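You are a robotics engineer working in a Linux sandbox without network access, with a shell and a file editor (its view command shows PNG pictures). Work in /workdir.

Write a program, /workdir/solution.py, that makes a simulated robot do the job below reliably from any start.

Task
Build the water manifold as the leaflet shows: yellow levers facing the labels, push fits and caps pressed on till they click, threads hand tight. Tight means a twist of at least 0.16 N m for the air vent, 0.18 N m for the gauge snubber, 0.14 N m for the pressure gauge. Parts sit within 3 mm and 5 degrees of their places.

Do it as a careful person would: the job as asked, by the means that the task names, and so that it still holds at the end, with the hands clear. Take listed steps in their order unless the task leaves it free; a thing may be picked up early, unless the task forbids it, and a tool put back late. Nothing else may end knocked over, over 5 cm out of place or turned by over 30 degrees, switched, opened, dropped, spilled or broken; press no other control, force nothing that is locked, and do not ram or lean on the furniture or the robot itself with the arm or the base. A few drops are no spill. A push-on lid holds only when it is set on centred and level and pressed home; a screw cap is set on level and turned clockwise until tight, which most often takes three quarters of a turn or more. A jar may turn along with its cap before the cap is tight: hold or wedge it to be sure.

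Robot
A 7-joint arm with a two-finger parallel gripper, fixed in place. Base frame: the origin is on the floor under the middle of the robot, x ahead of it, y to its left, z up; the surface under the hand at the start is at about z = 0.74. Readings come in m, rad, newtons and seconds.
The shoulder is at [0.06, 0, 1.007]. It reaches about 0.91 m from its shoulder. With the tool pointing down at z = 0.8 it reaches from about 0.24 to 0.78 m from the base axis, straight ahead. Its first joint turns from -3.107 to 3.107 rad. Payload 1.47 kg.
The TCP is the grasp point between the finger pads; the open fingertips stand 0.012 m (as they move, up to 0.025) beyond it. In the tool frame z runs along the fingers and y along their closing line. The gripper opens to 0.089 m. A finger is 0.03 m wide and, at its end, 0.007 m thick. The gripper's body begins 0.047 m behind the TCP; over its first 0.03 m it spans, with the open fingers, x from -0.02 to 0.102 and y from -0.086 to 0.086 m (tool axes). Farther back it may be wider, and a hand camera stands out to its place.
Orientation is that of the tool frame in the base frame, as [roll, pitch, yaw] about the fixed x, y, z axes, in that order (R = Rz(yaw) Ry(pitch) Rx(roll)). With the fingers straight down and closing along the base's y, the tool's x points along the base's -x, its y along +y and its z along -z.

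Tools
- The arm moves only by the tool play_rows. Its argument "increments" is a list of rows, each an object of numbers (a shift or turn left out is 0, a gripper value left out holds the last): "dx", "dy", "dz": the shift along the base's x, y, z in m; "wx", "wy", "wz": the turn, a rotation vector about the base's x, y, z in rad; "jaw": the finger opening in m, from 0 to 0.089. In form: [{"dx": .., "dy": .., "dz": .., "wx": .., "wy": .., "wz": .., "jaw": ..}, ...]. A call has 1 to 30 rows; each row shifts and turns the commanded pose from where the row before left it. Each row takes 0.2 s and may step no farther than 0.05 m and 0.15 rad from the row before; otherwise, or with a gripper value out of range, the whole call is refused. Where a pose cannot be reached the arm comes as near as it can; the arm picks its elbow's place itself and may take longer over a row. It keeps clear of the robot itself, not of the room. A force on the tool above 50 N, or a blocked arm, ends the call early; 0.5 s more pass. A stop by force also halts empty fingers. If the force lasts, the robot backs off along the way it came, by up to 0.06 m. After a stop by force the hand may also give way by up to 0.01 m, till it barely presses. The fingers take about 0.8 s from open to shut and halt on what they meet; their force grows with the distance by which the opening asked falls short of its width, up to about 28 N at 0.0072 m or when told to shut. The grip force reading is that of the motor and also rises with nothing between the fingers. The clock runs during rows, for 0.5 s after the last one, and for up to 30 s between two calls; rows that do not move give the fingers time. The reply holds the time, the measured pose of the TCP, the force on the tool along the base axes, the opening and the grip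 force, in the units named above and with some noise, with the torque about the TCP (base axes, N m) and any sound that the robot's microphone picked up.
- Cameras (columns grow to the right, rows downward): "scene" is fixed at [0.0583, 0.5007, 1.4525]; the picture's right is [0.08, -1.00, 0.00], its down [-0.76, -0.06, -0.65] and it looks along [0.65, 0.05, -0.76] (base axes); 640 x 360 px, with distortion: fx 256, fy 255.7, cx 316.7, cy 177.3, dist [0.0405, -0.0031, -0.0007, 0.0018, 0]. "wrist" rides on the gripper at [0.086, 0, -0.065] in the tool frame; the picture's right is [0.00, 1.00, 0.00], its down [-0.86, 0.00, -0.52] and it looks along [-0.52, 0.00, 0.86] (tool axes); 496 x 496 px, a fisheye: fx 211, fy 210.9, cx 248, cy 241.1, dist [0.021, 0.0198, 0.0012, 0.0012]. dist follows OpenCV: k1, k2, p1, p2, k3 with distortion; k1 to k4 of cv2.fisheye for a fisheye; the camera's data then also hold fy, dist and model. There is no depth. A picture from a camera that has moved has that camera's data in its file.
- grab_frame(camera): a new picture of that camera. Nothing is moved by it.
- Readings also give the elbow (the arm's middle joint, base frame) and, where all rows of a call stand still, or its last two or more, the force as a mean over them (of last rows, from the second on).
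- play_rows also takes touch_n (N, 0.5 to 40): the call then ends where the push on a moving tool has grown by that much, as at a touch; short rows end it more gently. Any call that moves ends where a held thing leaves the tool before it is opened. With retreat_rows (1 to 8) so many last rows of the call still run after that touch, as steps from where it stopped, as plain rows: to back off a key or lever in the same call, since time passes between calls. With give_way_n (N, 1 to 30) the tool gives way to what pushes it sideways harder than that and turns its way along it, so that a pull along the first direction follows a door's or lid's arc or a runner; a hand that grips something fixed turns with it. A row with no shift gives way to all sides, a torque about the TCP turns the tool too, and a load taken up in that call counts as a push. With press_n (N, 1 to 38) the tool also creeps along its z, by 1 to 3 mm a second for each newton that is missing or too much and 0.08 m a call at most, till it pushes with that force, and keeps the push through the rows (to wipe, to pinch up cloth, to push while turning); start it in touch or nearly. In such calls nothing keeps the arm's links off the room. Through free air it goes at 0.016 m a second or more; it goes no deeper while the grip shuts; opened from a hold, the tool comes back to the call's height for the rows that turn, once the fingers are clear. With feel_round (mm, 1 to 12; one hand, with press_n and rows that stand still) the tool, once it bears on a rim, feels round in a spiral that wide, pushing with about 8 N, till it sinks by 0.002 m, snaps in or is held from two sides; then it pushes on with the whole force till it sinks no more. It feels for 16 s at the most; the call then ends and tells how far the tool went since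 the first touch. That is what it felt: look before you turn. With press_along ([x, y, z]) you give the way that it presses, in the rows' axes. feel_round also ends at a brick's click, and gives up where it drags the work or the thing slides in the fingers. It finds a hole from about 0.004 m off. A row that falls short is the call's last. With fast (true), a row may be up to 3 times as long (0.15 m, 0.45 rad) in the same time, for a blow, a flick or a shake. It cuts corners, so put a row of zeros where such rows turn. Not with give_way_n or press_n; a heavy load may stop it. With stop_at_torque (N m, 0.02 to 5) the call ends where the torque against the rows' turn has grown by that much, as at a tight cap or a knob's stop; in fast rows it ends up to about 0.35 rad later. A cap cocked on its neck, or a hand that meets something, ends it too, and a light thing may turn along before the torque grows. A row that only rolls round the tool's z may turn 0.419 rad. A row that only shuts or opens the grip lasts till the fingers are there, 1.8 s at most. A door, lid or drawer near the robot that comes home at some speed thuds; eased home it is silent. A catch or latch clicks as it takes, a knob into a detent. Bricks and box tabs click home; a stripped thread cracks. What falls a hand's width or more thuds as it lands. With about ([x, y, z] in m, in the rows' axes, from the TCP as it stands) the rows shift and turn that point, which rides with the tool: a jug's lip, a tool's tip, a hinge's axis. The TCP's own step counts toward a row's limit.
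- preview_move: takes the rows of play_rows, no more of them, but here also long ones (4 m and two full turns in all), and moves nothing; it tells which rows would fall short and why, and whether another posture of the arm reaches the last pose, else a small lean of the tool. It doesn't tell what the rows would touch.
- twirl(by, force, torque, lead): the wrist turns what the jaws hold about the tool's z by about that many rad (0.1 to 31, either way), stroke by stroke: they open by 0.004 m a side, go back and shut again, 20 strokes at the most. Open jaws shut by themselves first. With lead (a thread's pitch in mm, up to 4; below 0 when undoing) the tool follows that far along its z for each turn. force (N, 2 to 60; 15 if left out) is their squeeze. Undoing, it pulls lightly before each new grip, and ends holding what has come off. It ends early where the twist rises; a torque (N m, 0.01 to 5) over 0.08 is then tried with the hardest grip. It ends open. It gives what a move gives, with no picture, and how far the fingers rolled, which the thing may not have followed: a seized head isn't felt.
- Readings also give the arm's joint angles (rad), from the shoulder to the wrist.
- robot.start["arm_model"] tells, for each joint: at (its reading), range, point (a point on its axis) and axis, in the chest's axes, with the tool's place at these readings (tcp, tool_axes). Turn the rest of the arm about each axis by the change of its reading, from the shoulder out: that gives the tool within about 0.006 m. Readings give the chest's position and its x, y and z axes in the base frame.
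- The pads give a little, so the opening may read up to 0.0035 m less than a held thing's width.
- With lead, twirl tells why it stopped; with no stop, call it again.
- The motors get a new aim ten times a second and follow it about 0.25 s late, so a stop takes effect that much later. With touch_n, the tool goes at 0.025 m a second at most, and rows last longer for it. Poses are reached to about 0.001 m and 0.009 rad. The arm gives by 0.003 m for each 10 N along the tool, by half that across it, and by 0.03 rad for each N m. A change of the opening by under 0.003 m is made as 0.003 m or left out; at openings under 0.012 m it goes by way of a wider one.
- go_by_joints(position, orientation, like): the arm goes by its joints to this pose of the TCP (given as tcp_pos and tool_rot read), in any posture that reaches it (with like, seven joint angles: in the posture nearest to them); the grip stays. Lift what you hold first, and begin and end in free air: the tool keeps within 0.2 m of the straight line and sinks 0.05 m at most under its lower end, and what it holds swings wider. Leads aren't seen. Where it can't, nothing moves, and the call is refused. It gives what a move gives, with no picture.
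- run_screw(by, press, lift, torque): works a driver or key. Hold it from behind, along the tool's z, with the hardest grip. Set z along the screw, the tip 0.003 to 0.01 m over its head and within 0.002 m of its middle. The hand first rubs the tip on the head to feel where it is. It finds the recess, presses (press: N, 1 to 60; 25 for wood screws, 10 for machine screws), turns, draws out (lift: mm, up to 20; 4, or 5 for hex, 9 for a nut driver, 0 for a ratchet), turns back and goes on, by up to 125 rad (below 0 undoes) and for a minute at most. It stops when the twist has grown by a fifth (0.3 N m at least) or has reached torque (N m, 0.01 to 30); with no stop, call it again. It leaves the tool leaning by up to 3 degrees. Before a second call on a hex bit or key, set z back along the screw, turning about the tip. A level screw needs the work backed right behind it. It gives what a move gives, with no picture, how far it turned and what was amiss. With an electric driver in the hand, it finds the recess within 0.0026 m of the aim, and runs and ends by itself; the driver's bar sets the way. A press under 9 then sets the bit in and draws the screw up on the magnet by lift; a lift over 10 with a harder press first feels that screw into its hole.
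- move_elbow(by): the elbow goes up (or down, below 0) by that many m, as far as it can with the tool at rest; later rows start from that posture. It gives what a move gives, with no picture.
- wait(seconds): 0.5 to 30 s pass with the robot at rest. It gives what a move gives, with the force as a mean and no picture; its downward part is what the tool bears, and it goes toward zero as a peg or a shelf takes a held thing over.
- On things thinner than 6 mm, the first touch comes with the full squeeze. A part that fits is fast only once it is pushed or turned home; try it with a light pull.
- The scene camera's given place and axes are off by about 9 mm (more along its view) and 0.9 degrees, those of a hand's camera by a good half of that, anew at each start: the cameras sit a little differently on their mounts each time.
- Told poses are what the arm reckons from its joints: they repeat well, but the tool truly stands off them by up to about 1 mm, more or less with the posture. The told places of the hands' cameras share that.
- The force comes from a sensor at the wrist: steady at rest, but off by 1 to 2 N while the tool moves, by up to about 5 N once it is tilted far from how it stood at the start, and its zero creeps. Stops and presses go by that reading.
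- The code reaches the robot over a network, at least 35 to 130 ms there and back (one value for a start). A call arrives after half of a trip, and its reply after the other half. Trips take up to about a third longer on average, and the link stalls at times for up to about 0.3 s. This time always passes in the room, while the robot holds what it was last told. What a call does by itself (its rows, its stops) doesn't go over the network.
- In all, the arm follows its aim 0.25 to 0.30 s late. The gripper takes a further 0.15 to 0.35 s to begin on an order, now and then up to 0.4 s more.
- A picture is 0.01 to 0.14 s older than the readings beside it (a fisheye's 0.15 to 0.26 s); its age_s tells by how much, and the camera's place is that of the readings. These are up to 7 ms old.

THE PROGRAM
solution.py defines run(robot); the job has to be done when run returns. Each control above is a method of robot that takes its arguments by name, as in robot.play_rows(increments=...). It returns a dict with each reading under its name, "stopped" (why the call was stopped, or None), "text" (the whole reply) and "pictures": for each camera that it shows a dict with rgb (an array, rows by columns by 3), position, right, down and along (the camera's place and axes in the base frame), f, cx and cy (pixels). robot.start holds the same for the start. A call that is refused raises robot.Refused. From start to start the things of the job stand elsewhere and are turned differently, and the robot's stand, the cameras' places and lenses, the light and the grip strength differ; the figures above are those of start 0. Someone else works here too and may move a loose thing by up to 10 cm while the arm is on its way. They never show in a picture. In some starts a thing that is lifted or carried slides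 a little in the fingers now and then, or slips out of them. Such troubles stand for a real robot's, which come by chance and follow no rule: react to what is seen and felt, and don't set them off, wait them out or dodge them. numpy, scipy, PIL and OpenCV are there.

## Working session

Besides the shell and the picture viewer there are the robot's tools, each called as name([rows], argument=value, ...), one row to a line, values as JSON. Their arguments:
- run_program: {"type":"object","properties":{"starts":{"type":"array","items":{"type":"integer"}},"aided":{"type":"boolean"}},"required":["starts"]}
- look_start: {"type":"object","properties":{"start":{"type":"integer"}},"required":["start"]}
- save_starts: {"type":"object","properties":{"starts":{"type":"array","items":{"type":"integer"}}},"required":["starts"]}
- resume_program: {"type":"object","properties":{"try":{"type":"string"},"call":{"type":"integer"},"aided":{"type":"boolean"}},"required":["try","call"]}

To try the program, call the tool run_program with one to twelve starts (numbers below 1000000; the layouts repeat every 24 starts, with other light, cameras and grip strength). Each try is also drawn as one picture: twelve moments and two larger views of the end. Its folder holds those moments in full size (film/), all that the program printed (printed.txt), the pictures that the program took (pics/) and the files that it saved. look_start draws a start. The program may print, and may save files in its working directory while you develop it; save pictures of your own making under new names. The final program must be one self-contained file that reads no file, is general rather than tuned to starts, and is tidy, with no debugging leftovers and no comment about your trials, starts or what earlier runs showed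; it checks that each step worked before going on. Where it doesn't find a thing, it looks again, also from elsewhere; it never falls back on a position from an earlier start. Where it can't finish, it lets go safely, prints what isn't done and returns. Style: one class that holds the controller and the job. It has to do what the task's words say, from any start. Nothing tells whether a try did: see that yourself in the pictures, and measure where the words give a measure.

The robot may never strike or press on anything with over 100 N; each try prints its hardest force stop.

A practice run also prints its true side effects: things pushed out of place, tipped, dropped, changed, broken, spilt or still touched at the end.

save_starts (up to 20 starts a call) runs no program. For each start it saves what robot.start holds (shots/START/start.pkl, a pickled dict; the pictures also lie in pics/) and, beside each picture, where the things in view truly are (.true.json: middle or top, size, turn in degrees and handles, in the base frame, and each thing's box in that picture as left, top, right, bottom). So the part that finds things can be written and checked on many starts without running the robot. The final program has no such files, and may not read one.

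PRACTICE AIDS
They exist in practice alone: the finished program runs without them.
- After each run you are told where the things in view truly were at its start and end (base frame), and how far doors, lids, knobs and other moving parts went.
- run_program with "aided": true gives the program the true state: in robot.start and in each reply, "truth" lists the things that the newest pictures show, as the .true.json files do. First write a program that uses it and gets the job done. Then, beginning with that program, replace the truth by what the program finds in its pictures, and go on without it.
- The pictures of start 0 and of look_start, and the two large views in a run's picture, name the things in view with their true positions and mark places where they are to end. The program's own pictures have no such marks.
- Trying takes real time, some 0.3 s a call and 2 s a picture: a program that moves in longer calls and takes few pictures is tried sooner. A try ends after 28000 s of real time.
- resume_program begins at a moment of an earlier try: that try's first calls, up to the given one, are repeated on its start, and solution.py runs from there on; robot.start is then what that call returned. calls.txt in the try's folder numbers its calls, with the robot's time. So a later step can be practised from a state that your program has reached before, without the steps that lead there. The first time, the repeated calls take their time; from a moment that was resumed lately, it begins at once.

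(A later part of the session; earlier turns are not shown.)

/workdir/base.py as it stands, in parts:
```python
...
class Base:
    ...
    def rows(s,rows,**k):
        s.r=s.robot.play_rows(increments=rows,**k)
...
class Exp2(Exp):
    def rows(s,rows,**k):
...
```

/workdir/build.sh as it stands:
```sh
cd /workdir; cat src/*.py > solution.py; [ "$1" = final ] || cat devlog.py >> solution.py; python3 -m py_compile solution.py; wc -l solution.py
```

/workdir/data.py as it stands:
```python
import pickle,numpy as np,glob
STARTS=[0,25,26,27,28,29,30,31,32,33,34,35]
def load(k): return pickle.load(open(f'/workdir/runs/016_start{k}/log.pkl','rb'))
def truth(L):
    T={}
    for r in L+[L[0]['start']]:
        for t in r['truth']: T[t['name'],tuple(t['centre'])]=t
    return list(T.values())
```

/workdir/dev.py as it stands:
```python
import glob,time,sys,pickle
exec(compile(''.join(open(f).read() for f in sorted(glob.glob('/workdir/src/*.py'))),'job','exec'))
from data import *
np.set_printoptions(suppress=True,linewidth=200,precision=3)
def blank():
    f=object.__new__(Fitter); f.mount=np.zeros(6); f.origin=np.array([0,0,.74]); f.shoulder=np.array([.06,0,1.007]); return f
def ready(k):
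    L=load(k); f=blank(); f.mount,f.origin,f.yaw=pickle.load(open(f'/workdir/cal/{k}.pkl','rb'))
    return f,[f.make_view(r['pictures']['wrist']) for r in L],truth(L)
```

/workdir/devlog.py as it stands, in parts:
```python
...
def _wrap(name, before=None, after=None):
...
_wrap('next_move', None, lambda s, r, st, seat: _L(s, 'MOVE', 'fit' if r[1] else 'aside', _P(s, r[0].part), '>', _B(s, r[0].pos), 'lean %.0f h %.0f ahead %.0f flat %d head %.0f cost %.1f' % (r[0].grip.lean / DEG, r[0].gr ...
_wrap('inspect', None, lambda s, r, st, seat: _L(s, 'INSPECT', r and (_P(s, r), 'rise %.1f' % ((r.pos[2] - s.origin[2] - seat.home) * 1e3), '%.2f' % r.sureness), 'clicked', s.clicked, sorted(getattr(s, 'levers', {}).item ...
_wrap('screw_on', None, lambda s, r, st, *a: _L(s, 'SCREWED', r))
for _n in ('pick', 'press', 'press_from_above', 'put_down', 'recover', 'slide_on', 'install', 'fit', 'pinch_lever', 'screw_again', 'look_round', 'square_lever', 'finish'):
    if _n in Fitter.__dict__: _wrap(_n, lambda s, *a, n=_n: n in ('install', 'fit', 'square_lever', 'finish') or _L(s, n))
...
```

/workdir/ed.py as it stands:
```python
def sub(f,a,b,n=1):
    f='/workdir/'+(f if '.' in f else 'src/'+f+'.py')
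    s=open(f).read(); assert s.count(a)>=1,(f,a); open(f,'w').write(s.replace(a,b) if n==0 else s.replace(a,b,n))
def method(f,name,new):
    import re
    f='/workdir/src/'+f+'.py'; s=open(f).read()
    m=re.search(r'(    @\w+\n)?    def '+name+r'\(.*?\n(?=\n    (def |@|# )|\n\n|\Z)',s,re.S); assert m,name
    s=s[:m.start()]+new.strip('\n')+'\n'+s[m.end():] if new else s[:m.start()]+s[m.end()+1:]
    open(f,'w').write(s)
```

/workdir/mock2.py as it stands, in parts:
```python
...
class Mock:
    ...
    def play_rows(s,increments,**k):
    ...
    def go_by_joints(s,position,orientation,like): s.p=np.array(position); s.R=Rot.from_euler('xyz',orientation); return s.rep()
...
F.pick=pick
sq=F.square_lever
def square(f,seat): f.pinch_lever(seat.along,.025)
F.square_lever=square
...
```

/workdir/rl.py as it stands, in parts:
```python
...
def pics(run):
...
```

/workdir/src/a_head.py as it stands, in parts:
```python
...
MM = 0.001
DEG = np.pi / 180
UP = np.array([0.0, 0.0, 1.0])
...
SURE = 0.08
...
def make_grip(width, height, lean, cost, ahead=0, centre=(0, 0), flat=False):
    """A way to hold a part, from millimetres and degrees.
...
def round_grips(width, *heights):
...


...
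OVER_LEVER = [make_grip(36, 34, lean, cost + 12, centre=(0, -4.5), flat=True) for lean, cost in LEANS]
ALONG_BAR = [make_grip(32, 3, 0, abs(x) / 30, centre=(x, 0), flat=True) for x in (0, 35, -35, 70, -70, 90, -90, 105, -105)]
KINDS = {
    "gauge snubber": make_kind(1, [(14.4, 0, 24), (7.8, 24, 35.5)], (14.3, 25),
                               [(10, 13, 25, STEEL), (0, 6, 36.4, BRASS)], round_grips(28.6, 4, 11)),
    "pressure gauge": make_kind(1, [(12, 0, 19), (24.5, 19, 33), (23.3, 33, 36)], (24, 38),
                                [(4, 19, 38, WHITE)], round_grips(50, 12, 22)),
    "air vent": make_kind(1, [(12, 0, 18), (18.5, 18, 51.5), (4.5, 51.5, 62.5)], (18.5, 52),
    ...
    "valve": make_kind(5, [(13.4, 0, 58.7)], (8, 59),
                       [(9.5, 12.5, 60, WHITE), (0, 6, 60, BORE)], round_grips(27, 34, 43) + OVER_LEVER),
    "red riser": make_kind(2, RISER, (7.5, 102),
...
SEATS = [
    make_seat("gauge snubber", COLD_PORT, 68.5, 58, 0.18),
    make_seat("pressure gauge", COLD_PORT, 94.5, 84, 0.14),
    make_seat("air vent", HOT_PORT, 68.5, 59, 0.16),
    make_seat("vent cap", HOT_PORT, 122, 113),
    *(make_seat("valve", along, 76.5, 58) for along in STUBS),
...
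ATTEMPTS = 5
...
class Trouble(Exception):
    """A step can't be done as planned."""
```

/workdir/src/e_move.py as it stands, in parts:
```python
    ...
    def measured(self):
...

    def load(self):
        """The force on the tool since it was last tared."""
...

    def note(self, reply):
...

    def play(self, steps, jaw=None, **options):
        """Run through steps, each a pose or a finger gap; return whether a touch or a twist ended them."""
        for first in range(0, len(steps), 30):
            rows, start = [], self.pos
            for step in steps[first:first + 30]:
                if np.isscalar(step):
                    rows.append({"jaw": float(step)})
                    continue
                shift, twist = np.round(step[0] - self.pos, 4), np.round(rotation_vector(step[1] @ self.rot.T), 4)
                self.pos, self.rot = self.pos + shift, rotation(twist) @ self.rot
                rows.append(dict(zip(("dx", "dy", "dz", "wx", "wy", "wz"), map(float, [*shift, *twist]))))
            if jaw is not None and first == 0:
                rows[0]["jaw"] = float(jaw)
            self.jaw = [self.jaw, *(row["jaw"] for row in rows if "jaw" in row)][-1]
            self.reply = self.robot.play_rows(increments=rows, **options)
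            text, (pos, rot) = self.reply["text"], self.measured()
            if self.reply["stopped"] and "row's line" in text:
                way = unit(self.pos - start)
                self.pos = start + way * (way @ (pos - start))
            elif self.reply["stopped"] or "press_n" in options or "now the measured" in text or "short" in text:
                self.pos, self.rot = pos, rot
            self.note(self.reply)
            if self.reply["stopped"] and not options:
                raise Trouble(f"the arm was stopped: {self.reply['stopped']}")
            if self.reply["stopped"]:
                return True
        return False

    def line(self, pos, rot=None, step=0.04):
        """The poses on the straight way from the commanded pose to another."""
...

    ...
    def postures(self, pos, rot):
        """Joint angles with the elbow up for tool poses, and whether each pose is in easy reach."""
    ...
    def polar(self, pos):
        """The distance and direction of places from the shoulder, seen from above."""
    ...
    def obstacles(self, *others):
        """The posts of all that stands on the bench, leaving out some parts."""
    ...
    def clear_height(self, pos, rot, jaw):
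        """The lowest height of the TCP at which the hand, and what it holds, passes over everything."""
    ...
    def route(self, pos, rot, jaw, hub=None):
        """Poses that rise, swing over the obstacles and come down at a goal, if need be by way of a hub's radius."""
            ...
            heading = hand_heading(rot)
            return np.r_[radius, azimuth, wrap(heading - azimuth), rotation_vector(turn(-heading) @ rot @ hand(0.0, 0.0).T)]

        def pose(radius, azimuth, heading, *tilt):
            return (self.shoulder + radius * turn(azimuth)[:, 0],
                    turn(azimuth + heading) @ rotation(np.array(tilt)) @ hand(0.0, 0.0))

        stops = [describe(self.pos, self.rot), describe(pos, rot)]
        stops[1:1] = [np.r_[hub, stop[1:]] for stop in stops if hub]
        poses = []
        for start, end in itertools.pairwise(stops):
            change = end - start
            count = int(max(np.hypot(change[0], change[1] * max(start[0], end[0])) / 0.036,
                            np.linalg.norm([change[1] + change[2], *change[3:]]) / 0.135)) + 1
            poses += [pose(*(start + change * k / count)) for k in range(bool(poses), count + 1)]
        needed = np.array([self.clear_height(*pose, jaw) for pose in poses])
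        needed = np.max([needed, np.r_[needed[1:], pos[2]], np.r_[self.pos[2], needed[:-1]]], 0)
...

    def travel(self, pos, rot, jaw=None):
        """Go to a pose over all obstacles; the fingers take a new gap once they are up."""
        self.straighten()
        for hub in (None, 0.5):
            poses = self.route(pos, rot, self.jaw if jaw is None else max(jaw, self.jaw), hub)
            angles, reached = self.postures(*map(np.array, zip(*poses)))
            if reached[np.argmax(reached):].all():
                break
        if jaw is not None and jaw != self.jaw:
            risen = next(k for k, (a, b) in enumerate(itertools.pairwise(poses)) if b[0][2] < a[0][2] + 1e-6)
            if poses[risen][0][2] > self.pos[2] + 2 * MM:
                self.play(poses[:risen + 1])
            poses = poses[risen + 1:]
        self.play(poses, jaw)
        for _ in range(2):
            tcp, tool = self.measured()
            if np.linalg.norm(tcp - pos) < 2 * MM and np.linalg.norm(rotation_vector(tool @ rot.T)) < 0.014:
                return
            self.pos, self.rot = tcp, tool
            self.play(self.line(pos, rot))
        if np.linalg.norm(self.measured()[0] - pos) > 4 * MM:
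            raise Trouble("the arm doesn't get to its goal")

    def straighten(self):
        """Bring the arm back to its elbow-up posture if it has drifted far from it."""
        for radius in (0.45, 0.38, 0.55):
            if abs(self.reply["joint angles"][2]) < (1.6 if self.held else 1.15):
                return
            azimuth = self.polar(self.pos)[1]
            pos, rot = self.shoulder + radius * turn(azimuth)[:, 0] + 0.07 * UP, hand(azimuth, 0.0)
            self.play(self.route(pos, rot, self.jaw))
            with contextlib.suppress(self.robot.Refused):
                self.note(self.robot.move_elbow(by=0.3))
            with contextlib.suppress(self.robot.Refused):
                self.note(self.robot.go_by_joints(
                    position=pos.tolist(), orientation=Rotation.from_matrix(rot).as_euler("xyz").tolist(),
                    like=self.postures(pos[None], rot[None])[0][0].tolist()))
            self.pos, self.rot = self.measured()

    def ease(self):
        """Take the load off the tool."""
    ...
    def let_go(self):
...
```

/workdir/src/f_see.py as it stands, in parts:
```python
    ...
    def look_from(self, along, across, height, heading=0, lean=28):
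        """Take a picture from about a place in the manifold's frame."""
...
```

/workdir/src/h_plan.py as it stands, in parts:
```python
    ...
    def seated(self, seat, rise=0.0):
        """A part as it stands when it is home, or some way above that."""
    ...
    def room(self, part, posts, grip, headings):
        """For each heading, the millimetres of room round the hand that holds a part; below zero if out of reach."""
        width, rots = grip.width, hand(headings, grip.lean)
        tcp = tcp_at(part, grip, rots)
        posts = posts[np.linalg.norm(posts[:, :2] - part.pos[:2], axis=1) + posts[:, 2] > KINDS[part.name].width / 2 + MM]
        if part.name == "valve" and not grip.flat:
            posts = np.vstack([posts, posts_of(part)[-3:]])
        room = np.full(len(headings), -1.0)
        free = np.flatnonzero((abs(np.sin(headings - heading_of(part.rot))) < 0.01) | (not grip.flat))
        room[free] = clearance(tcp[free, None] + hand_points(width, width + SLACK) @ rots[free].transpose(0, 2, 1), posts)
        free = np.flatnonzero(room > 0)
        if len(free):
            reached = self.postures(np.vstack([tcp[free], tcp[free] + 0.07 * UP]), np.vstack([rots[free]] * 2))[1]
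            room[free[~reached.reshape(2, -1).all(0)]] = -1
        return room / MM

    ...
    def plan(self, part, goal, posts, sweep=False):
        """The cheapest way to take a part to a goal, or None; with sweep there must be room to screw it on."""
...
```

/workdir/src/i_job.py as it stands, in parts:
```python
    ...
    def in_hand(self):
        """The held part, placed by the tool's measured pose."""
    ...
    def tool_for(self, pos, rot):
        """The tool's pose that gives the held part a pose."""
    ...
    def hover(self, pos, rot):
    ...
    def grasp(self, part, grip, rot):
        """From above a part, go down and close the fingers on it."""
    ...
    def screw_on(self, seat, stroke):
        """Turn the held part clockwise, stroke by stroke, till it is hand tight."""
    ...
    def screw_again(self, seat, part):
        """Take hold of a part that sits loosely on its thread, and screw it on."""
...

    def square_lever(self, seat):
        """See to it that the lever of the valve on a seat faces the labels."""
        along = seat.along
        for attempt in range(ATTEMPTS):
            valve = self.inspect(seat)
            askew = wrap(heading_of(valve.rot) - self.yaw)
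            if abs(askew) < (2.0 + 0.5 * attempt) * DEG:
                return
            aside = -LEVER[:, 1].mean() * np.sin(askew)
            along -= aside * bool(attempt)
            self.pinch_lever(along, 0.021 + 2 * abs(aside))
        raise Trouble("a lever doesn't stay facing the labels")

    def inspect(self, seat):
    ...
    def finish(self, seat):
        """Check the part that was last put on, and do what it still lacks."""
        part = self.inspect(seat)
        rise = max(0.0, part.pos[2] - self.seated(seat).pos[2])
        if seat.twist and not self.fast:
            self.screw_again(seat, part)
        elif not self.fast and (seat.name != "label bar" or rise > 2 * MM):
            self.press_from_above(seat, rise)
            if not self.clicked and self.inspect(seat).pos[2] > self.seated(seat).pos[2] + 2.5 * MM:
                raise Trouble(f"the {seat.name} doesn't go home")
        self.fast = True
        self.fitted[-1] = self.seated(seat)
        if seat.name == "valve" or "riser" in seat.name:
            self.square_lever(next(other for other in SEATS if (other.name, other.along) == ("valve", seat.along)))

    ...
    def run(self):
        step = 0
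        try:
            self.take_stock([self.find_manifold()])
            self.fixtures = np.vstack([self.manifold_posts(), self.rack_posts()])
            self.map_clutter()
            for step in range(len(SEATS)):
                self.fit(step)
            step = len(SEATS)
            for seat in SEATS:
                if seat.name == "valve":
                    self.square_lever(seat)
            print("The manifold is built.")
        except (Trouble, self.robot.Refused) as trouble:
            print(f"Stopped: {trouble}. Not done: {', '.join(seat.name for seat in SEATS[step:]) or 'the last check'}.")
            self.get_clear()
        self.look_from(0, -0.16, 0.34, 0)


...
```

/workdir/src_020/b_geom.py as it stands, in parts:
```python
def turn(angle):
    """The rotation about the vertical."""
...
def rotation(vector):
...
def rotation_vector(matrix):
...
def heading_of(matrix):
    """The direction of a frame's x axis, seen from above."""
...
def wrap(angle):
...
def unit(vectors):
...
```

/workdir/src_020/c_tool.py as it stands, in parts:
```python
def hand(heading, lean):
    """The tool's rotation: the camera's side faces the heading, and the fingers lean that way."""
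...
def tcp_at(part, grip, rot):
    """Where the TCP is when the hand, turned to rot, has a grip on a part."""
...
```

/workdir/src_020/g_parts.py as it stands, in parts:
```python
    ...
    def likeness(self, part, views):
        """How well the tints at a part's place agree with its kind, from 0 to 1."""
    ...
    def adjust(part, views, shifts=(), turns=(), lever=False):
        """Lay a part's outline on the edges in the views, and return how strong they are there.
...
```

```bash
cd /workdir; python3 tv.py 021_start55 150 240 | cut -c1-190 | head -100
```

```text
 150 371.1 19 tcp [168.4 -3.6 123.6] e [0.2 -0.8 0.5] F [-0.2 -0.1 1. ] T -0.01 g 49.3 j3 0.2 
 151 375.2 17 {sat 0.2} foot [163.2 0.9 84.5] e [-0.9 1.2 0.5] F [-0.2 0.5 1.3] T -0.2 g 49.3 j3 -0.8 ['TORQ17]
 152 376.0 1 foot [163.2 0.8 84.5] e [-0.7 1.6 0.5] F [-1.4 2. 1.3] T 0.28 g 49.3 j3 -0.8 
 153 376.8 1 foot [163.2 1. 84.5] e [-0.6 1.7 0.5] F [-1.8 2. 1.2] T 0.3 g 49.3 j3 -0.8 
 154 383.2 19 tcp [167.9 -3.3 122.9] e [0.1 -0.2 0.3] F [0. 0. 1.] T -0.02 g 49.6 j3 0.2 
 155 383.9 1 foot [164.7 0.4 84.2] e [0.1 0.3 0.2] F [0.8 0.1 1.2] T 0.57 g 49.6 j3 0.2 
 156 384.7 1 foot [164.7 0.4 84.2] e [0. 0. 0.] F [-0.3 0.8 1.2] T -0.15 g 49.6 j3 0.2 
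156 385 SCREWED 18.891390389966247
 157 385.9 1 tcp [167.5 -3. 122.8] e [0.1 0. 0. ] F [-0.2 0. 0.9] T -0.02 g 59.7 j3 0.2 
 158 387.1 1 tcp [167.6 -3.6 159.3] e [-0.3 -0.5 0.1] F [-0.3 -0.2 1.2] T -0.03 g 59.7 j3 0.2 
 159 389.9 8 tcp [164.8 -145.9 142. ] e [-0.5 -0.2 -0.2] F [0. 0.2 1.2] T -0.01 g 88.4 j3 0.2 
161 391 INSPECT ('pressure gauge [165.2 0. 82. ] yaw 0.0 tilt 0.0', 'rise -2.0', '0.29') clicked False 
161 391 MOVE fit air vent [-237.1 -64.4 0. ] yaw 44.9 tilt 0.0 > [-165. 0. 59.] lean 25 h 25 ahead 0 flat 0 head 105 cost 0.8
161 391 pick
 162 396.5 18 tcp [-232.3 -63.6 130.9] e [-0.6 -0.1 0.1] F [0.2 -0.2 0.8] T -0.04 g 88.4 j3 0.5 
164 398 LOCATE air vent 0.21 [0.5 -0.1 0. ]
 165 399.4 3 tcp [-232.2 -64. 89.5] e [-0.9 -0.5 0.1] F [-0.2 0. 1. ] T -0.03 g 46.7 j3 0.5 
 166 400.2 1 tcp [-231.7 -62.3 89.8] e [0.1 0. 0.4] F [0. 0. 1.] T -0.02 g 46.7 j3 0.5 
 167 400.9 1 tcp [-232.8 -63.2 89.5] e [-0.8 0.3 0.1] F [-0.2 0.3 1. ] T -0.02 g 46.7 j3 0.5 
 168 401.7 1 tcp [-231.4 -63.3 89.6] e [-0.4 -0.5 0.2] F [-0.1 0.2 1.4] T -0.02 g 46.7 j3 0.5 
 169 402.5 1 tcp [-232. -62.6 89.6] e [-0.1 -0.1 0.2] F [-0.1 0.1 1.1] T -0.02 g 46.7 j3 0.5 
 170 404.6 1 {tn 5} tcp [-232.2 -63.3 53.1] e [-0.7 -0.4 -0.1] F [0.1 0.2 1. ] T -0.01 g 46.7 j3 0.5 
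 171 406.5 1 tcp [-232.1 -62.9 53.5] e [-0.4 -0.2 0.3] F [-0.1 0.2 1.1] T -0.02 g 37.1 j3 0.5 
 172 407.7 3 foot [-237. -64.3 27.7] e [-0.3 -0.4 0. ] F [0. 0.2 -0.7] T -0.01 g 37.1 j3 0.5 
 173 410.5 10 foot [-164.8 -0.2 99.1] e [-0.1 -0.2 0.6] F [-0.5 -0.1 -0.7] T -0.05 g 37.1 j3 0.4 
175 412 HOLD air vent str None foot fw 0.1 up 0.0 tilt 0.0 yaw 0.0
 176 412.4 1 foot [-164.9 -0.2 99.1] e [-0.2 -0.1 0.6] F [-0.2 0.1 -0.2] T -0.04 g 37.1 j3 0.4 
 177 414.1 1 {tn 4} foot [-164.7 -0.6 71.5] e [-0.3 -0.6 -0.4] F [0.1 0.2 0. ] T -0.01 g 37.1 j3 0.4 
 178 414.9 1 foot [-164.7 -0.4 71.8] e [-0.2 -0.9 -0.1] F [0. 0.2 -0.1] T -0.02 g 37.1 j3 0.4 
 179 416.2 1 {tn 4} foot [-164.9 1.1 62.6] e [0.6 0.3 3.5] F [0. 0.1 1.8] T -0.05 g 37.1 j3 0.4 ["TOUCH1]
179 416 ENTERED calls 7 [0.3 -1. -5.9]
 180 420.2 17 {sat 0.2} foot [-165.7 0.8 62.2] e [-0.7 0.2 0.1] F [-0.9 0.7 1.4] T 0.02 g 37.1 j3 -0.7 
 181 426.4 19 tcp [-159.7 -1.1 115.5] e [0.3 -0.5 -0.1] F [1.8 1.3 1.7] T -0.04 g 37.1 j3 0.4 
 182 430.4 17 {sat 0.2} foot [-166.3 0.2 61.6] e [-1.3 0.4 0.1] F [-3.7 1.2 1.8] T 0.05 g 37.1 j3 -0.6 
 183 436.1 19 tcp [-159.7 -1.1 115.8] e [0.3 -0.5 0.8] F [2.1 0.3 3.6] T -0.03 g 37.7 j3 0.4 
 184 440.1 17 {sat 0.2} foot [-166.3 0.3 61.9] e [-1.4 0.5 0.9] F [-0.4 -0.3 5. ] T 0.05 g 37.7 j3 -0.6 
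 185 446.3 19 tcp [-159.9 -1.1 115.3] e [0.2 -0.4 0.8] F [2.3 0.2 3.6] T -0.02 g 37.1 j3 0.5 
 186 450.3 17 {sat 0.2} foot [-166.3 0.4 61.4] e [-1.3 0.4 0.9] F [-0.9 -0.6 5.1] T 0.04 g 37.1 j3 -0.6 
 187 455.8 19 tcp [-160.2 -0.9 114. ] e [0.1 0. -0. ] F [1.1 2.9 1.5] T -0.03 g 37.1 j3 0.5 
 188 459.8 17 {sat 0.2} foot [-165.8 0.6 60.2] e [-0.8 0.2 0.3] F [-1.2 0.7 1.5] T 0.0 g 37.1 j3 -0.6 
 189 466.0 19 tcp [-160.1 -1. 113.5] e [0.1 -0.2 0.1] F [2.1 1.4 1.9] T -0.05 g 37.7 j3 0.5 
 190 470.0 17 {sat 0.2} foot [-165.9 0.5 59.7] e [-1. 0.3 0.3] F [-3. 1.3 1.8] T 0.04 g 37.7 j3 -0.6 
 191 476.5 19 tcp [-159.8 -0.9 113.6] e [0.4 -0.3 0.7] F [0.8 0.9 1.7] T -0.05 g 37.1 j3 0.5 
 192 480.5 17 {sat 0.2} foot [-165.9 0.5 59.7] e [-1.1 0.4 0.8] F [-4.1 0.8 3.3] T 0.05 g 37.1 j3 -0.6 
 193 487.5 19 tcp [-160.4 -1. 113. ] e [-0.1 0.1 0.6] F [0.8 2.9 1.6] T -0.02 g 37.1 j3 0.5 
 194 491.5 17 {sat 0.2} foot [-165.7 0.5 58.9] e [-0.9 0.3 0.6] F [-1.6 0.3 3. ] T 0.07 g 37.1 j3 -0.6 
 195 497.3 19 tcp [-159.7 -1.2 112.3] e [0.2 -0.6 0.5] F [1.3 1.1 1.9] T -0.03 g 37.7 j3 0.5 
 196 501.2 17 {sat 0.2} foot [-166.1 0.1 58.4] e [-1.4 -0.8 0.6] F [-2.4 2.2 1.6] T -0.2 g 37.7 j3 -0.6 ['TORQ17]
 197 502.0 1 foot [-166.1 0.1 58.4] e [-1.4 0.1 0.6] F [-4. -0.4 2.9] T 0.28 g 37.7 j3 -0.6 
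 198 502.8 1 foot [-166.1 0.1 58.4] e [-1.4 0.2 0.6] F [-4.1 -0.9 3.1] T 0.33 g 37.7 j3 -0.6 
 199 503.6 1 foot [-166.1 0.2 58.4] e [0. 0. 0.] F [-2.1 0.8 1.4] T -0.14 g 37.7 j3 -0.6 
199 504 SCREWED 18.76366542475929
 200 504.8 1 tcp [-169.7 -3.1 111.9] e [0.1 -0.1 0. ] F [-0.3 -0.1 1.5] T 0.03 g 47.6 j3 -0.6 
 201 506.0 1 tcp [-170.5 -3. 148.5] e [-0.4 0.6 0.8] F [0. 0.1 1.7] T 0.01 g 47.6 j3 -0.6 
 202 509.0 9 tcp [-165.4 -145.4 146.1] e [-0.3 0.3 0.2] F [-0.2 0.2 1.7] T -0.02 g 88.7 j3 -0.7 
204 510 INSPECT ('air vent [-164.7 0. 58.4] yaw 0.0 tilt 0.0', 'rise -0.6', '0.16') clicked False 
204 510 MOVE fit vent cap [-182.8 -86.5 0. ] yaw 44.9 tilt 0.0 > [-165. 0. 113.] lean 0 h 3 ahead 0 flat 0 head 30 cost 4.8
204 510 pick
 205 513.9 10 tcp [-182.4 -86.3 140.4] e [0.5 -0.2 0.1] F [0. 0.5 1.3] T -0.01 g 88.7 j3 -1.1 
207 515 LOCATE vent cap 0.08 [0. -0.3 0. ]
 208 516.8 3 tcp [-183.1 -86.5 87.2] e [-0.1 0.2 -0.1] F [-0.1 0.5 1.6] T 0.0 g 26.7 j3 -1.0 
 209 519.7 2 {tn 5} tcp [-182. -86.4 28.1] e [0.7 -0.5 -0.1] F [-0.2 0.5 1.6] T 0.0 g 26.7 j3 -0.8 
 210 521.1 1 tcp [-182.5 -86.8 28.2] e [0.1 -0.4 0. ] F [0.1 0.3 1.6] T -0.01 g 16.8 j3 -0.8 
 211 522.3 3 foot [-183.1 -86.3 28.1] e [-0. -0.1 0.1] F [0. 0.4 1.5] T -0.02 g 16.8 j3 -0.9 
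 212 524.9 9 foot [-165. -0.1 151.8] e [-0. 0. -0.2] F [-0.1 0. 1.3] T -0.01 g 16.8 j3 -1.0 
214 526 HOLD vent cap str None foot fw -0.3 up -0.1 tilt -0.1 yaw 0.0
 215 526.8 1 foot [-164.9 -0.2 151.7] e [-0. -0.2 -0.3] F [0.1 0.1 -0.1] T -0.02 g 16.8 j3 -1.0 
 216 528.4 1 {tn 4} foot [-165. 0.1 125.5] e [0.2 0.1 -0.8] F [-0.1 0.4 0.1] T 0.0 g 16.8 j3 -1.0 
 217 529.7 1 {tn 4} foot [-165.1 0.1 119.9] e [0.1 0.2 6.1] F [-1.1 0.1 0. ] T 0.0 g 16.8 j3 -1.0 ["TOUCH1]
217 530 press
 218 530.5 1 foot [-165.2 0.1 116.9] e [0.4 0.3 0.3] F [-0.9 0.5 0.4] T -0.01 g 16.8 j3 -1.0 
 219 531.3 1 foot [-165.7 -0.6 113.8] e [-0.2 0. 0.4] F [0.6 0.2 0.2] T -0.01 g 16.8 j3 -1.0 
 220 532.1 1 foot [-165.5 0.1 113.3] e [0. 0.2 3.2] F [-2. -1.5 5.9] T -0.01 g 16.8 j3 -1.0 
 221 532.9 1 foot [-165.4 0.1 113.2] e [0.5 0.6 4.6] F [-1.8 -0.4 7.1] T -0.01 g 16.8 j3 -1.0 
 222 533.7 1 foot [-165.4 -0.1 113.4] e [-0.1 -0.1 0.2] F [-0.2 0.1 1.2] T 0.0 g 16.8 j3 -1.0 
222 534 ENTERED calls 11 [0. 0.4 -8.6]
222 534 press
 223 534.4 1 foot [-165.4 0.1 113.2] e [0.1 0. 4. ] F [-2.2 -1.9 7.3] T -0.01 g 16.8 j3 -1.0 
 224 535.2 1 foot [-165.5 -0.4 112.1] e [0.3 0.2 6.9] F [-3.3 -3.1 12. ] T -0.02 g 16.8 j3 -1.0 ['heard: snap']
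 225 536.0 1 foot [-165.6 -0.4 112.1] e [-0. 0.1 -0. ] F [0. 0.2 0.9] T -0.03 g 16.8 j3 -1.0 
 226 537.2 1 tcp [-165.2 -0.9 140.3] e [-0. 0. -0.] F [0.1 0.4 0.4] T -0.01 g 26.7 j3 -1.0 
 227 540.6 8 tcp [-165.1 -145.6 147.6] e [-0.2 -0.1 -0.1] F [-0.1 0.4 0.5] T -0.02 g 88.7 j3 -1.9 
229 542 INSPECT ('vent cap [-164.2 0. 112.1] yaw 0.0 tilt 0.0', 'rise -0.9', '0.28') clicked True 
229 542 MOVE fit valve [1.9 -286.2 0. ] yaw -78.1 tilt 0.0 > [-103. -0. 58.] lean 25 h 34 ahead 0 flat 0 head -78 cost 1.9
229 542 pick
 230 545.2 9 tcp [-165.1 -145.6 151.8] e [-15.1 -21.9 -185.1] F [-0.2 0.1 0.2] T -0.02 g 88.7 j3 -1.9 ["out of reach, approached as far as the arm can: row 1 (row 1: the arm would meet the r
 231 546.1 0 {'by': 0.3} tcp [-165.2 -145.5 151.8] e [0. 0.1 0. ] F [-0.1 0.6 0.2] T -0.04 g 88.7 j3 -1.9 ['out of reach, approached as far as the arm can: row 1']
 232 549.3 0 tcp [-169.7 -119.5 336.9] e [15.2 21.7 185.1] F [0.3 0.7 -0.1] T -0.01 g 88.7 j3 -0.0 
 233 553.5 16 tcp [-3.3 -287. 112.9] e [0.4 0.1 -0.1] F [-0.2 0.5 0.1] T 0.0 g 88.7 j3 0.4 
235 555 LOCATE valve 0.20 [-0.1 0. 0. ]
 236 556.3 2 tcp [-4.5 -287.4 95.5] e [-0.7 0.6 0.2] F [-0.1 0.3 0.2] T 0.0 g 42.9 j3 0.4 
 237 557.1 1 tcp [-3.5 -286.7 95.5] e [-0. 0.8 0.2] F [-0.1 0.3 0.3] T 0.0 g 37.1 j3 0.4 
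 238 557.9 1 tcp [-3.1 -287.3 95.2] e [0.2 0.4 -0.1] F [-0.2 0.1 0.1] T 0.02 g 37.1 j3 0.4 
 239 559.8 1 {tn 5} tcp [-3.3 -287.8 62.7] e [-0.3 0.2 -0.4] F [-0.2 0.3 0.1] T 0.01 g 37.1 j3 0.5 
 240 561.1 1 tcp [-3.5 -287.6 63. ] e [-0.3 0.5 -0.1] F [0.1 0.7 1. ] T 0.01 g 26.7 j3 0.5 
```

```bash
cd /workdir; grep -h -B1 -A1 "'by'" runs/02[01]*/trace.txt | sed -E 's/F \[[^]]*\]//; s/ +/ /g' | cut -c1-250 | head -50; grep -h "out of reach" runs/0{18,19,20,21}*/trace.txt | sed -E 's/.*(j3 [-0-9.]+).*out of reach, approached as far as the arm can/\1/' | cut -c1-160 | head -30
```

```text
 31 57.7 17 tcp [ 190.9 -169.4 336.9] e [0.1 0.4 0. ] T 0.01 g 88.7 j3 -0.7 
 32 58.7 0 {'by': 0.3} tcp [ 190.9 -169.6 336.8] e [-0. 0.3 -0.1] T 0.01 g 88.7 j3 -0.7 ['out of reach, approached as far as the arm can: row 1']
 33 60.4 0 tcp [ 191. -169.8 336.4] e [-0.1 0.1 -0.5] T 0.01 g 88.7 j3 -0.0 
--
 243 577.1 10 tcp [ -90.2 -116.9 337.3] e [-0.2 0.1 0.4] T 0.0 g 36.4 j3 -1.2 
 244 578.6 0 {'by': 0.3} tcp [ -90. -116.6 337.2] e [0.1 0.2 0.3] T 0.01 g 36.4 j3 -1.0 ['out of reach, approached as far as the arm can: row 1']
 245 580.7 0 tcp [ -90.1 -116.4 336.9] e [ 0.2 0.4 -0. ] T 0.0 g 36.4 j3 0.0 
--
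 295 655.1 24 foot [ 20.4 -139.1 277.2] e [ 0.4 -1.2 -0.2] T 0.01 g 26.8 j3 0.9 
 296 656.0 0 {'by': 0.3} foot [ 20.4 -139.2 277.2] e [ 0.3 -1.2 -0.2] T 0.0 g 26.8 j3 0.9 ['out of reach, approached as far as the arm can: row 1']
 297 658.0 0 foot [ 19.6 -138.4 276.8] e [ 0.1 0.1 -0.6] T 0.01 g 26.8 j3 0.0 
--
 397 788.6 10 tcp [ 100.8 -134.3 336.9] e [ 0.6 0. -0. ] T 0.0 g 88.7 j3 -1.0 
 398 789.8 0 {'by': 0.3} tcp [ 100.9 -134.4 336.7] e [ 0.6 -0.1 -0.2] T 0.0 g 88.7 j3 -1.0 ['out of reach, approached as far as the arm can: row 1']
 399 791.9 0 tcp [ 100.5 -135. 337.2] e [-0.1 -0.3 0.3] T 0.0 g 88.7 j3 -0.0 
--
 274 624.9 11 tcp [-152.8 -187.7 336.2] e [ 0.7 -1.3 -0.8] T -0.03 g 22.4 j3 0.5 
 275 625.8 0 {'by': 0.3} tcp [-153. -187.4 335.9] e [ 0.5 -1. -1.1] T -0.04 g 22.4 j3 0.5 ['out of reach, approached as far as the arm can: row 1']
 276 627.2 0 tcp [-153.3 -186.8 337.1] e [ 0.2 -0.4 0.1] T -0.03 g 22.4 j3 0.0 
--
 31 55.1 17 tcp [ 191.1 -169.4 337.3] e [0.3 0.3 0.3] T 0.0 g 88.8 j3 -0.9 
 32 56.0 0 {'by': 0.3} tcp [ 191.2 -169.4 337.1] e [0.3 0.2 0.1] T 0.0 g 88.8 j3 -0.9 ['out of reach, approached as far as the arm can: row 1']
 33 57.9 0 tcp [ 190.9 -169.8 336.7] e [-0.2 0.1 -0.3] T 0.0 g 88.8 j3 0.0 
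--
 192 503.4 15 foot [-155.3 -138.9 305.8] e [-0.4 -0.8 -0. ] T 0.0 g 16.8 j3 2.2 
 193 504.3 0 {'by': 0.3} foot [-155.4 -138.9 305.8] e [-0.5 -0.7 -0. ] T 0.0 g 16.8 j3 2.2 ['out of reach, approached as far as the arm can: row 1']
 194 506.2 6 foot [-136.8 -205.4 305.5] e [-0.1 0.2 -0.3] T 0.0 g 16.8 j3 2.4 
 195 507.6 0 {'by': 0.3} foot [-136.8 -205.2 305.1] e [-0. 0.5 -0.7] T -0.01 g 16.8 j3 2.8 ['out of reach, approached as far as the arm can: row 1']
 196 510.2 9 foot [-183.5 -41.4 306.7] e [0.6 0.5 0.9] T 0.0 g 16.8 j3 2.5 
 197 511.1 0 {'by': 0.3} foot [-183.3 -41.5 306.9] e [0.6 0.3 1.1] T 0.0 g 16.8 j3 2.5 ['out of reach, approached as far as the arm can: row 1']
 198 513.5 8 foot [-165. -0.1 151.5] e [-0.2 -0. -0.5] T -0.04 g 16.8 j3 2.5 
--
 216 530.5 9 tcp [-135.4 -125.2 337.6] e [-0.5 -0.4 0.6] T 0.0 g 26.8 j3 2.5 
 217 531.4 0 {'by': 0.3} tcp [-135.6 -125.2 337.4] e [-0.6 -0.3 0.4] T 0.0 g 26.8 j3 2.5 ['out of reach, approached as far as the arm can: row 1']
 218 535.0 0 tcp [-135.2 -124.4 337.4] e [0.3 0. 0.4] T 0.0 g 26.8 j3 0.0 
--
 289 617.4 10 tcp [ -49. -113.8 337.2] e [-0.5 0. 0.2] T 0.0 g 36.4 j3 -1.2 
 290 618.7 0 {'by': 0.3} tcp [ -49.1 -113.6 336.8] e [-0.5 0.2 -0.2] T 0.01 g 36.4 j3 -0.9 ['out of reach, approached as far as the arm can: row 1']
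 291 620.6 0 tcp [ -49. -113. 336.7] e [ 0. 0.6 -0.3] T 0.01 g 36.4 j3 -0.0 
--
 319 660.2 10 tcp [ -8.1 -114.5 338.1] e [-0.2 -0.6 1.1] T 0.0 g 36.0 j3 -1.2 
 320 661.1 0 {'by': 0.3} tcp [ -8.3 -114.4 338.7] e [-0.3 -0.4 1.7] T 0.0 g 36.0 j3 -1.1 ['out of reach, approached as far as the arm can: row 1']
 321 663.4 0 tcp [ -8.3 -114. 336.7] e [-0. -0.1 -0.3] T 0.01 g 36.0 j3 0.0 
--
 367 719.8 9 tcp [ 51.5 -121.7 337. ] e [-0.3 -0.1 -0. ] T 0.0 g 88.8 j3 2.2 
 368 720.8 0 {'by': 0.3} tcp [ 51.6 -121.6 336.9] e [-0.2 -0.1 -0.1] T 0.0 g 88.8 j3 2.2 ['out of reach, approached as far as the arm can: row 1']
 369 724.0 0 tcp [ 52.1 -121.5 337.3] e [ 0.2 -0.4 0.3] T 0.01 g 88.8 j3 0.0 
--
 85 162.9 11 tcp [ 204.8 -285.2 337.2] e [ 0.2 -0. 0.2] T 0.0 g 88.9 j3 -2.2 
 86 163.9 0 {'by': 0.3} tcp [ 204.6 -285.2 337.1] e [0.1 0.1 0.1] T 0.0 g 88.9 j3 -2.2 ['out of reach, approached as far as the arm can: row 1']
j3 -1.6: row 6 (row 6: joint 1 at its end (1 is at the shoulder); short by 0.039 m and 0.07 rad)']
j3 -1.6: row 1 (row 1: joint 1 at its end (1 is at the shoulder); short by 0.021 m and 0.035 rad)']
j3 -1.6: row 1 (row 1: joint 1 at its end (1 is at the shoulder); short by 0.021 m and 0.035 rad)']
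j3 -1.6: row 5 (row 5: joint 1 at its end (1 is at the shoulder); short by 0.003 m and 0.0 rad)']
j3 -1.6: row 1 (row 1: joint 1 at its end (1 is at the shoulder); short by 0.021 m and 0.035 rad)']
j3 -1.6: row 1 (row 1: joint 1 at its end (1 is at the shoulder); short by 0.021 m and 0.035 rad)']
j3 -1.6: row 3 (row 3: joint 1 at its end (1 is at the shoulder); short by 0.015 m and 0.035 rad)']
j3 -1.6: row 1 (row 1: joint 1 at its end (1 is at the shoulder); short by 0.038 m and 0.07 rad)']
j3 -1.6: row 1 (row 1: joint 1 at its end (1 is at the shoulder); short by 0.039 m and 0.07 rad)']
j3 -0.6: row 12 (row 12: joint 7 at its end (1 is at the shoulder); short by 0.01 m and 0.105 rad)']
j3 -0.7: row 1']
j3 -1.0: row 1']
j3 0.9: row 1']
j3 -1.0: row 1']
j3 0.5: row 1']
j3 -0.9: row 1']
j3 2.2: row 1']
j3 2.8: row 1']
j3 2.5: row 1']
j3 2.5: row 1']
j3 -0.9: row 1']
j3 -1.1: row 1']
j3 2.2: row 1']
j3 -2.2: row 1']
j3 -1.9: row 2 (row 2: the arm would meet the robot's body; short by 0.019 m and 0.0 rad)"]
j3 -1.9: row 1']
j3 -0.5: row 1']
j3 -1.0: row 1']
j3 -2.2: row 1']
j3 -0.8: row 1']
```

```bash
cd /workdir; cat > t33.py <<'E'
import pickle,glob,sys
from dev import *
s=pickle.load(open('shots/0/start.pkl','rb')) if glob.glob('shots/0/start.pkl') else None
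m=s['arm_model']; print(np.array(m['range'])); print(np.array(m['point'])); print(np.array(m['axis'])); print(m['at'], m['tcp'])
from rl import pics
for r in pics('021_start55'):
    if 150<r['n']<300: print(r['n'],np.array(r['reply']['joint angles']),np.array(r['reply']['elbow']),np.array(r['reply']['tcp_pos']))
E
python3 t33.py
```

```text
[[-3.054  3.054]
 [-2.025  2.059]
 [-3.054  3.054]
 [-0.052  3.159]
 [-3.054  3.054]
 [-1.658  3.107]
 [-3.054  3.054]]
[[ 0.06   0.     0.   ]
 [ 0.06   0.     0.   ]
 [ 0.029 -0.021  0.291]
 [ 0.073  0.008  0.297]
 [ 0.366  0.199  0.322]
 [ 0.366  0.199  0.322]
 [ 0.429  0.241  0.225]]
[[ 0.     0.     1.   ]
 [-0.561  0.828  0.   ]
 [-0.106 -0.071  0.992]
 [-0.548  0.837  0.002]
 [ 0.827  0.542 -0.151]
 [-0.548  0.836  0.   ]
 [ 0.     0.    -1.   ]]
[0.59551, -0.12793, -0.01588, 1.85022, -0.00209, 1.41895, -2.56127] [0.4293, 0.2411, 0.0754]
161 [ 0.052 -0.003  0.159  2.442  0.766  0.387 -1.258] [0.11  0.011 1.3  ] [0.532 0.117 0.882]
164 [ 0.435  0.361  0.525  1.958  0.311  0.946 -1.881] [0.182 0.085 1.265] [0.308 0.455 0.871]
175 [ 0.429  0.314  0.401  1.972  0.414  0.747 -1.468] [0.176 0.075 1.271] [0.403 0.448 0.893]
204 [ 1.609 -0.29  -0.723  2.695 -0.922  0.276  0.913] [ 0.096 -0.045  1.299] [0.298 0.35  0.886]
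207 [ 2.046  0.337 -1.122  2.103  0.386  0.927 -0.613] [0.048 0.127 1.276] [0.327 0.404 0.88 ]
214 [ 1.737  0.59  -1.023  1.679  0.545  1.187 -0.361] [0.073 0.191 1.235] [0.401 0.452 0.92 ]
229 [ 3.061  0.55  -1.916  2.672  1.056  0.367 -0.529] [-0.073  0.06   1.266] [0.298 0.35  0.888]
235 [ 0.391 -0.567  0.38   2.957 -0.379  0.641  1.604] [-0.055 -0.026  1.28 ] [0.313 0.136 0.853]
244 [ 0.593  0.126  0.223  2.244 -0.138  0.339  0.15 ] [0.126 0.059 1.291] [0.44  0.406 0.909]
264 [ 0.682 -0.269  0.171  2.793  0.087  0.131 -0.012] [ 0.033 -0.011  1.303] [0.343 0.306 0.886]
267 [ 0.682 -0.269  0.171  2.793  0.087  0.131 -0.012] [ 0.033 -0.011  1.303] [0.343 0.306 0.886]
270 [ 0.916  0.567 -0.377  1.613  0.284  1.442 -3.06 ] [0.196 0.146 1.228] [0.446 0.305 0.853]
277 [ 1.388  0.161 -0.658  2.229  0.293  0.361 -0.278] [0.108 0.081 1.29 ] [0.476 0.371 0.91 ]
```

```bash
cd /workdir; cp -r src src_021; cat > e1.py <<'E'
from ed import *
method('e_move','play','''
    def play(self, steps, jaw=None, **options):
        """Run through steps, each a pose or a finger gap; return whether a touch or a twist ended them."""
        for first in range(0, len(steps), 30):
            rows, start, (pos, rot) = [], self.pos, (self.pos, self.rot)
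            for step in steps[first:first + 30]:
                if np.isscalar(step):
                    rows.append({"jaw": float(step)})
                    continue
                shift, twist = np.round(step[0] - pos, 4), np.round(rotation_vector(step[1] @ rot.T), 4)
                pos, rot = pos + shift, rotation(twist) @ rot
                rows.append(dict(zip(("dx", "dy", "dz", "wx", "wy", "wz"), map(float, [*shift, *twist]))))
            if jaw is not None and first == 0:
                rows[0]["jaw"] = float(jaw)
            self.reply = self.robot.play_rows(increments=rows, **options)
            self.pos, self.rot, self.jaw = pos, rot, [self.jaw, *(row["jaw"] for row in rows if "jaw" in row)][-1]
            stopped, text = self.reply["stopped"], self.reply["text"]
            if stopped and "row's line" in text:
                way = unit(pos - start)
                self.pos = start + way * (way @ (self.measured()[0] - start))
            elif stopped or "now the measured" in text or "out of reach" in text:
                self.pos, self.rot = self.measured()
            self.note(self.reply)
            if stopped and not options:
                raise Trouble(f"the arm was stopped: {stopped}")
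            if stopped or "out of reach" in text:
                return bool(stopped)
        return False
''')
sub('e_move','''        stops[1:1] =''','''        if abs(stops[0][2]) > 2.5 and stops[0][2] * self.reply["joint angles"][6] > 0:
            stops[0][2] -= np.copysign(2 * np.pi, stops[0][2])
        stops[1:1] =''')
method('e_move','travel','''
    def travel(self, pos, rot, jaw=None):
        """Go to a pose over all obstacles; the fingers take a new gap once they are up."""
        for attempt in range(3):
            if attempt or abs(self.reply["joint angles"][2]) > (1.6 if self.held else 1.15):
                self.straighten()
            for hub in (None, 0.5):
                poses = self.route(pos, rot, self.jaw if jaw is None else max(jaw, self.jaw), hub)
                reached = self.postures(*map(np.array, zip(*poses)))[1]
                if reached[np.argmax(reached):].all():
                    break
            if jaw is not None and jaw != self.jaw:
                risen = next((k for k, (a, b) in enumerate(itertools.pairwise(poses)) if b[0][2] < a[0][2] + 1e-6), -1)
                if poses[risen][0][2] > self.pos[2] + 2 * MM:
                    self.play(poses[:risen + 1])
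                    if np.linalg.norm(self.pos - poses[risen][0]) > 4 * MM:
                        continue
                poses = poses[risen + 1:]
            self.play(poses, jaw)
            for allowed in (2 * MM, 2 * MM, 4 * MM):
                tcp, tool = self.measured()
                miss = max(np.linalg.norm(tcp - pos), 0.14 * np.linalg.norm(rotation_vector(tool @ rot.T)))
                if miss < allowed:
                    return
                self.pos, self.rot = tcp, tool
                if miss < 0.015:
                    self.play(self.line(pos, rot))
        raise Trouble("the arm doesn't get to its goal")
''')
method('e_move','straighten','''
    def straighten(self):
        """Rise high above the bench, and bring the arm back to its elbow-up posture."""
        azimuth = self.polar(self.pos)[1]
        for radius in (0.45, 0.55, 0.38):
            pos, rot = self.shoulder + radius * turn(azimuth)[:, 0] + 0.07 * UP, hand(azimuth, 0.0)
            self.play(self.route(pos, rot, self.jaw))
            if self.pos[2] < pos[2] - 0.03:
                self.play(self.route(np.r_[pos[:2], self.clear_height(pos, rot, self.jaw)], rot, self.jaw))
                continue
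            with contextlib.suppress(self.robot.Refused):
                self.note(self.robot.go_by_joints(
                    position=pos.tolist(), orientation=Rotation.from_matrix(rot).as_euler("xyz").tolist(),
                    like=self.postures(pos[None], rot[None])[0][0].tolist()))
                self.pos, self.rot = self.measured()
                return
''')
sub('h_plan','''        posts = posts[np.linalg.norm(posts[:, :2] - part.pos[:2], axis=1) + posts[:, 2] > KINDS[part.name].width / 2 + MM]
''','''        kind, reach = KINDS[part.name], np.linalg.norm(posts[:, :2] - part.pos[:2], axis=1) + posts[:, 2]
        posts = posts[(reach > kind.width / 2 + MM) | (posts[:, 3] > part.pos[2] + kind.height + 0.03)]
''')
sub('a_head','''ALONG_BAR =''','''UNDER_RISER = [make_grip(27, 34, 45, 8, ahead=8), make_grip(27, 30, 52, 9, ahead=8)]
ALONG_BAR =''')
sub('a_head','round_grips(27, 34, 43) + OVER_LEVER','round_grips(27, 34, 43) + OVER_LEVER + UNDER_RISER')
method('i_job','pinch_lever','')
method('i_job','screw_again','''
    def take_hold(self, seat, part):
        """Grip a part that sits on its seat so that it can be turned there; return the way to do so."""
        others = self.obstacles(self.fitted[SEATS.index(seat)])
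        way = self.plan(part, part if seat.twist else self.seated(seat), others, sweep=seat.twist > 0)
        if not way:
            raise Trouble(f"the {seat.name} is out of reach")
        rot = hand(way.heading + bool(seat.twist) * (heading_of(way.rot) - heading_of(part.rot)), way.grip.lean)
        self.hover(tcp_at(part, way.grip, rot), rot)
        self.tare = np.array(self.reply["ft_force"])
        self.grasp(part, way.grip, rot)
        return way
''')
method('i_job','square_lever','''
    def square_lever(self, seat):
        """See to it that the lever of the valve on a seat faces the labels."""
        for attempt in range(ATTEMPTS):
            valve, home = self.see_seat(seat), self.seated(seat)
            if abs(wrap(heading_of(valve.rot) - self.yaw)) < (2.0 + 0.5 * attempt) * DEG:
                return
            valve.pos = home.pos
            self.take_hold(seat, valve)
            self.play(self.line(*self.tool_for(self.in_hand().pos, home.rot)))
            self.let_go()
        raise Trouble("a lever doesn't stay facing the labels")
''')
method('i_job','inspect','''
    def see_seat(self, seat):
        """Look at a seat from the front, and lay its part's outline on what is there."""
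        part = self.seated(seat)
        view = self.look_from(seat.along, -0.10, seat.home + KINDS[seat.name].height + 0.12, 0)
        for span in (12 * MM, 3 * MM):
            part.sureness = self.adjust(part, [view], [span * UP, 2 * MM * part.rot[:, 0]])
        part.sureness *= self.likeness(part, [view])
        if part.name == "valve":
            for span in (20 * DEG, 3 * DEG):
                self.adjust(part, [view], turns=[span * UP], lever=True)
        return part

    def inspect(self, seat):
        part = self.see_seat(seat)
        if part.sureness < SURE:
            raise Trouble(f"the {seat.name} isn't to be seen on its seat")
        return part
''')
sub('i_job','''            self.screw_again(seat, part)
''','''            self.screw_on(seat, self.take_hold(seat, part).stroke)
            self.let_go()
''')
sub('i_job','''            step = len(SEATS)
            for seat in SEATS:
                if seat.name == "valve":
                    self.square_lever(seat)
''','')
sub('i_job'," or 'the last check'","")
sub('devlog.py',"_wrap('inspect',","_wrap('see_seat',")
sub('devlog.py',"'pinch_lever', 'screw_again',","'take_hold', 'straighten',")
E
python3 e1.py; sh build.sh; grep -h TRUE runs/02[01]*/trace.txt | python3 -c "
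import sys,re
for l in sys.stdin:
    v=[float(x) for x in re.search(r'\[(.*)\]',l).group(1).split()]; y=float(re.search(r'yaw (\S+)',l).group(1)); t=float(l.split()[-1])
    if max(map(abs,v))>2.5 or t>2 or ('valve' in l and abs(y)>4): print(l.strip())
" | head -30; grep -h TRUE runs/02[01]*/trace.txt | wc -l; time python3 mock2.py 27 | tail -5
```

```text
1526 solution.py
240 574 TRUE push-fit valve off [-1.3 -2.1  0.4] yaw 21.6 tilt 0
274 624 TRUE push-fit valve off [-2.8 -0.6 -0.6] yaw -0.2 tilt 0
363 758 TRUE red riser off [-3.6  0.1 -0.2] yaw -44.0 tilt 0
372 784 TRUE red riser off [-5.1  0.5  1. ] yaw -39.1 tilt 4
414 839 TRUE blue riser off [-2.7  0.2 -0.1] yaw -44.1 tilt 0
438 887 TRUE blue riser off [-2.7 -0.4  0.5] yaw -43.4 tilt 0
410 858 TRUE red riser off [ 2.6  0.2 -0.4] yaw 1.6 tilt 1
395 859 TRUE blue riser off [-3.8 -0.3  0.8] yaw -46.1 tilt 4
421 911 TRUE blue riser off [-2.8 -0.3  1.1] yaw -40.0 tilt 5
448 947 TRUE label bar off [0.9 0.6 5.7] yaw 0.2 tilt 5
88
                        ^^^^^^^^^^^^^
AttributeError: 'Fitter' object has no attribute 'pinch_lever'

real 20 s
sim time 197.05199999999883
real	0m20.748s
user	0m19.178s
sys	0m1.661s
```

```bash
cd /workdir; grep -n "pinch" mock2.py src/*; cat mock2.py | head -80
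```

```text
mock2.py:37:def square(f,seat): f.pinch_lever(seat.along,.025)
# kinematic mock: perception is replaced by the stored survey's results
import sys,os,pickle,numpy as np
from scipy.spatial.transform import Rotation as Rot
from data import *
k=int(sys.argv[1]); L=load(k); os.makedirs('/tmp/m%d'%k,exist_ok=True); os.chdir('/tmp/m%d'%k)
if os.path.exists('pics.pkl'): os.remove('pics.pkl')
G={}; exec(compile(open('/workdir/solution.py').read(),'/workdir/solution.py','exec'),G); F=G['Fitter']; S={}
class Mock:
    class Refused(Exception): pass
    def __init__(s): s.start=L[0]['start']; s.p=np.array(s.start['tcp_pos']); s.R=Rot.from_euler('xyz',s.start['tool_rot']); s.g=.089; s.t=0; s.T=0; s.worst=1; s.miss=0
    def rep(s,text=''): return {**s.start,'t':s.t,'text':text,'tcp_pos':list(s.p),'tool_rot':list(s.R.as_euler('xyz')),'pictures':{},'finger_gap':s.g,'wrist_torque':[0,0,s.T]}
    def play_rows(s,increments,**k):
        assert 1<=len(increments)<=30; f=S['f']; P=[];R=[]
        for w in increments:
            d=[w.get(a,0) for a in('dx','dy','dz')];r=[w.get(a,0) for a in('wx','wy','wz')]
            assert np.linalg.norm(d)<=.05 and np.linalg.norm(r)<=.15,w
            s.p=s.p+d; s.R=Rot.from_rotvec(r)*s.R; s.t+=.2 if 'touch_n' not in k else max(.2,np.linalg.norm(d)/.025); P.append(s.p);R.append(s.R.as_matrix())
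            if 'jaw' in w: s.g=w['jaw'] or S['w']; s.t+=.8*(len(w)==1)
        ok=f.postures(np.array(P),np.array(R))[1]
        if not ok.all(): print('  unreachable',(~ok).sum(),'of',len(ok),'r',f.polar(np.array(P)[~ok])[0].round(2)[:3],'z',np.array(P)[~ok,2].round(2)[:3],len(f.fitted),f.held and f.held.part.name,np.round(f.postures(np.array(P),np.array(R))[0][~ok][0],2).tolist(),round(f.polar(np.array(P)[~ok])[0][0],3))
        s.t+=.6; s.T=s.T+.5 if 'stop_at_torque' in k else s.T
        return s.rep('heard: snap' if f.held and len(increments)==1 and not k else '')
    def go_by_joints(s,position,orientation,like): s.p=np.array(position); s.R=Rot.from_euler('xyz',orientation); return s.rep()
    def wait(s,seconds): s.t+=seconds; return s.rep()
    def grab_frame(s,camera): return {'pictures':{camera:L[0]['pictures']['wrist']},'truth':[]}
init=F.__init__
def ini(f,r): init(f,r); S['f']=f
F.__init__=ini
def cal(f,v): f.mount,f.origin,f.yaw=pickle.load(open(f'/workdir/cal/{k}.pkl','rb'))
F.calibrate=cal; F.fit_manifold=lambda f,v:1; mb=F.map_bench
F.map_bench=lambda f,v: mb(f,[f.make_view(r['pictures']['wrist']) for r in L])
F.find_parts=lambda f,v,w: pickle.load(open(f'/workdir/cal/p{k}.pkl','rb'))[1]
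F.locate=lambda *a:1; F.likeness=lambda *a:1; F.face=lambda *a:1; F.adjust=lambda *a,**k:1; pk=F.pick
def pick(f,w): S['w']=w.grip.width; pk(f,w)
F.pick=pick
sq=F.square_lever
def square(f,seat): f.pinch_lever(seat.along,.025)
F.square_lever=square
m=Mock(); G['run'](m); print('sim time',m.t)
```

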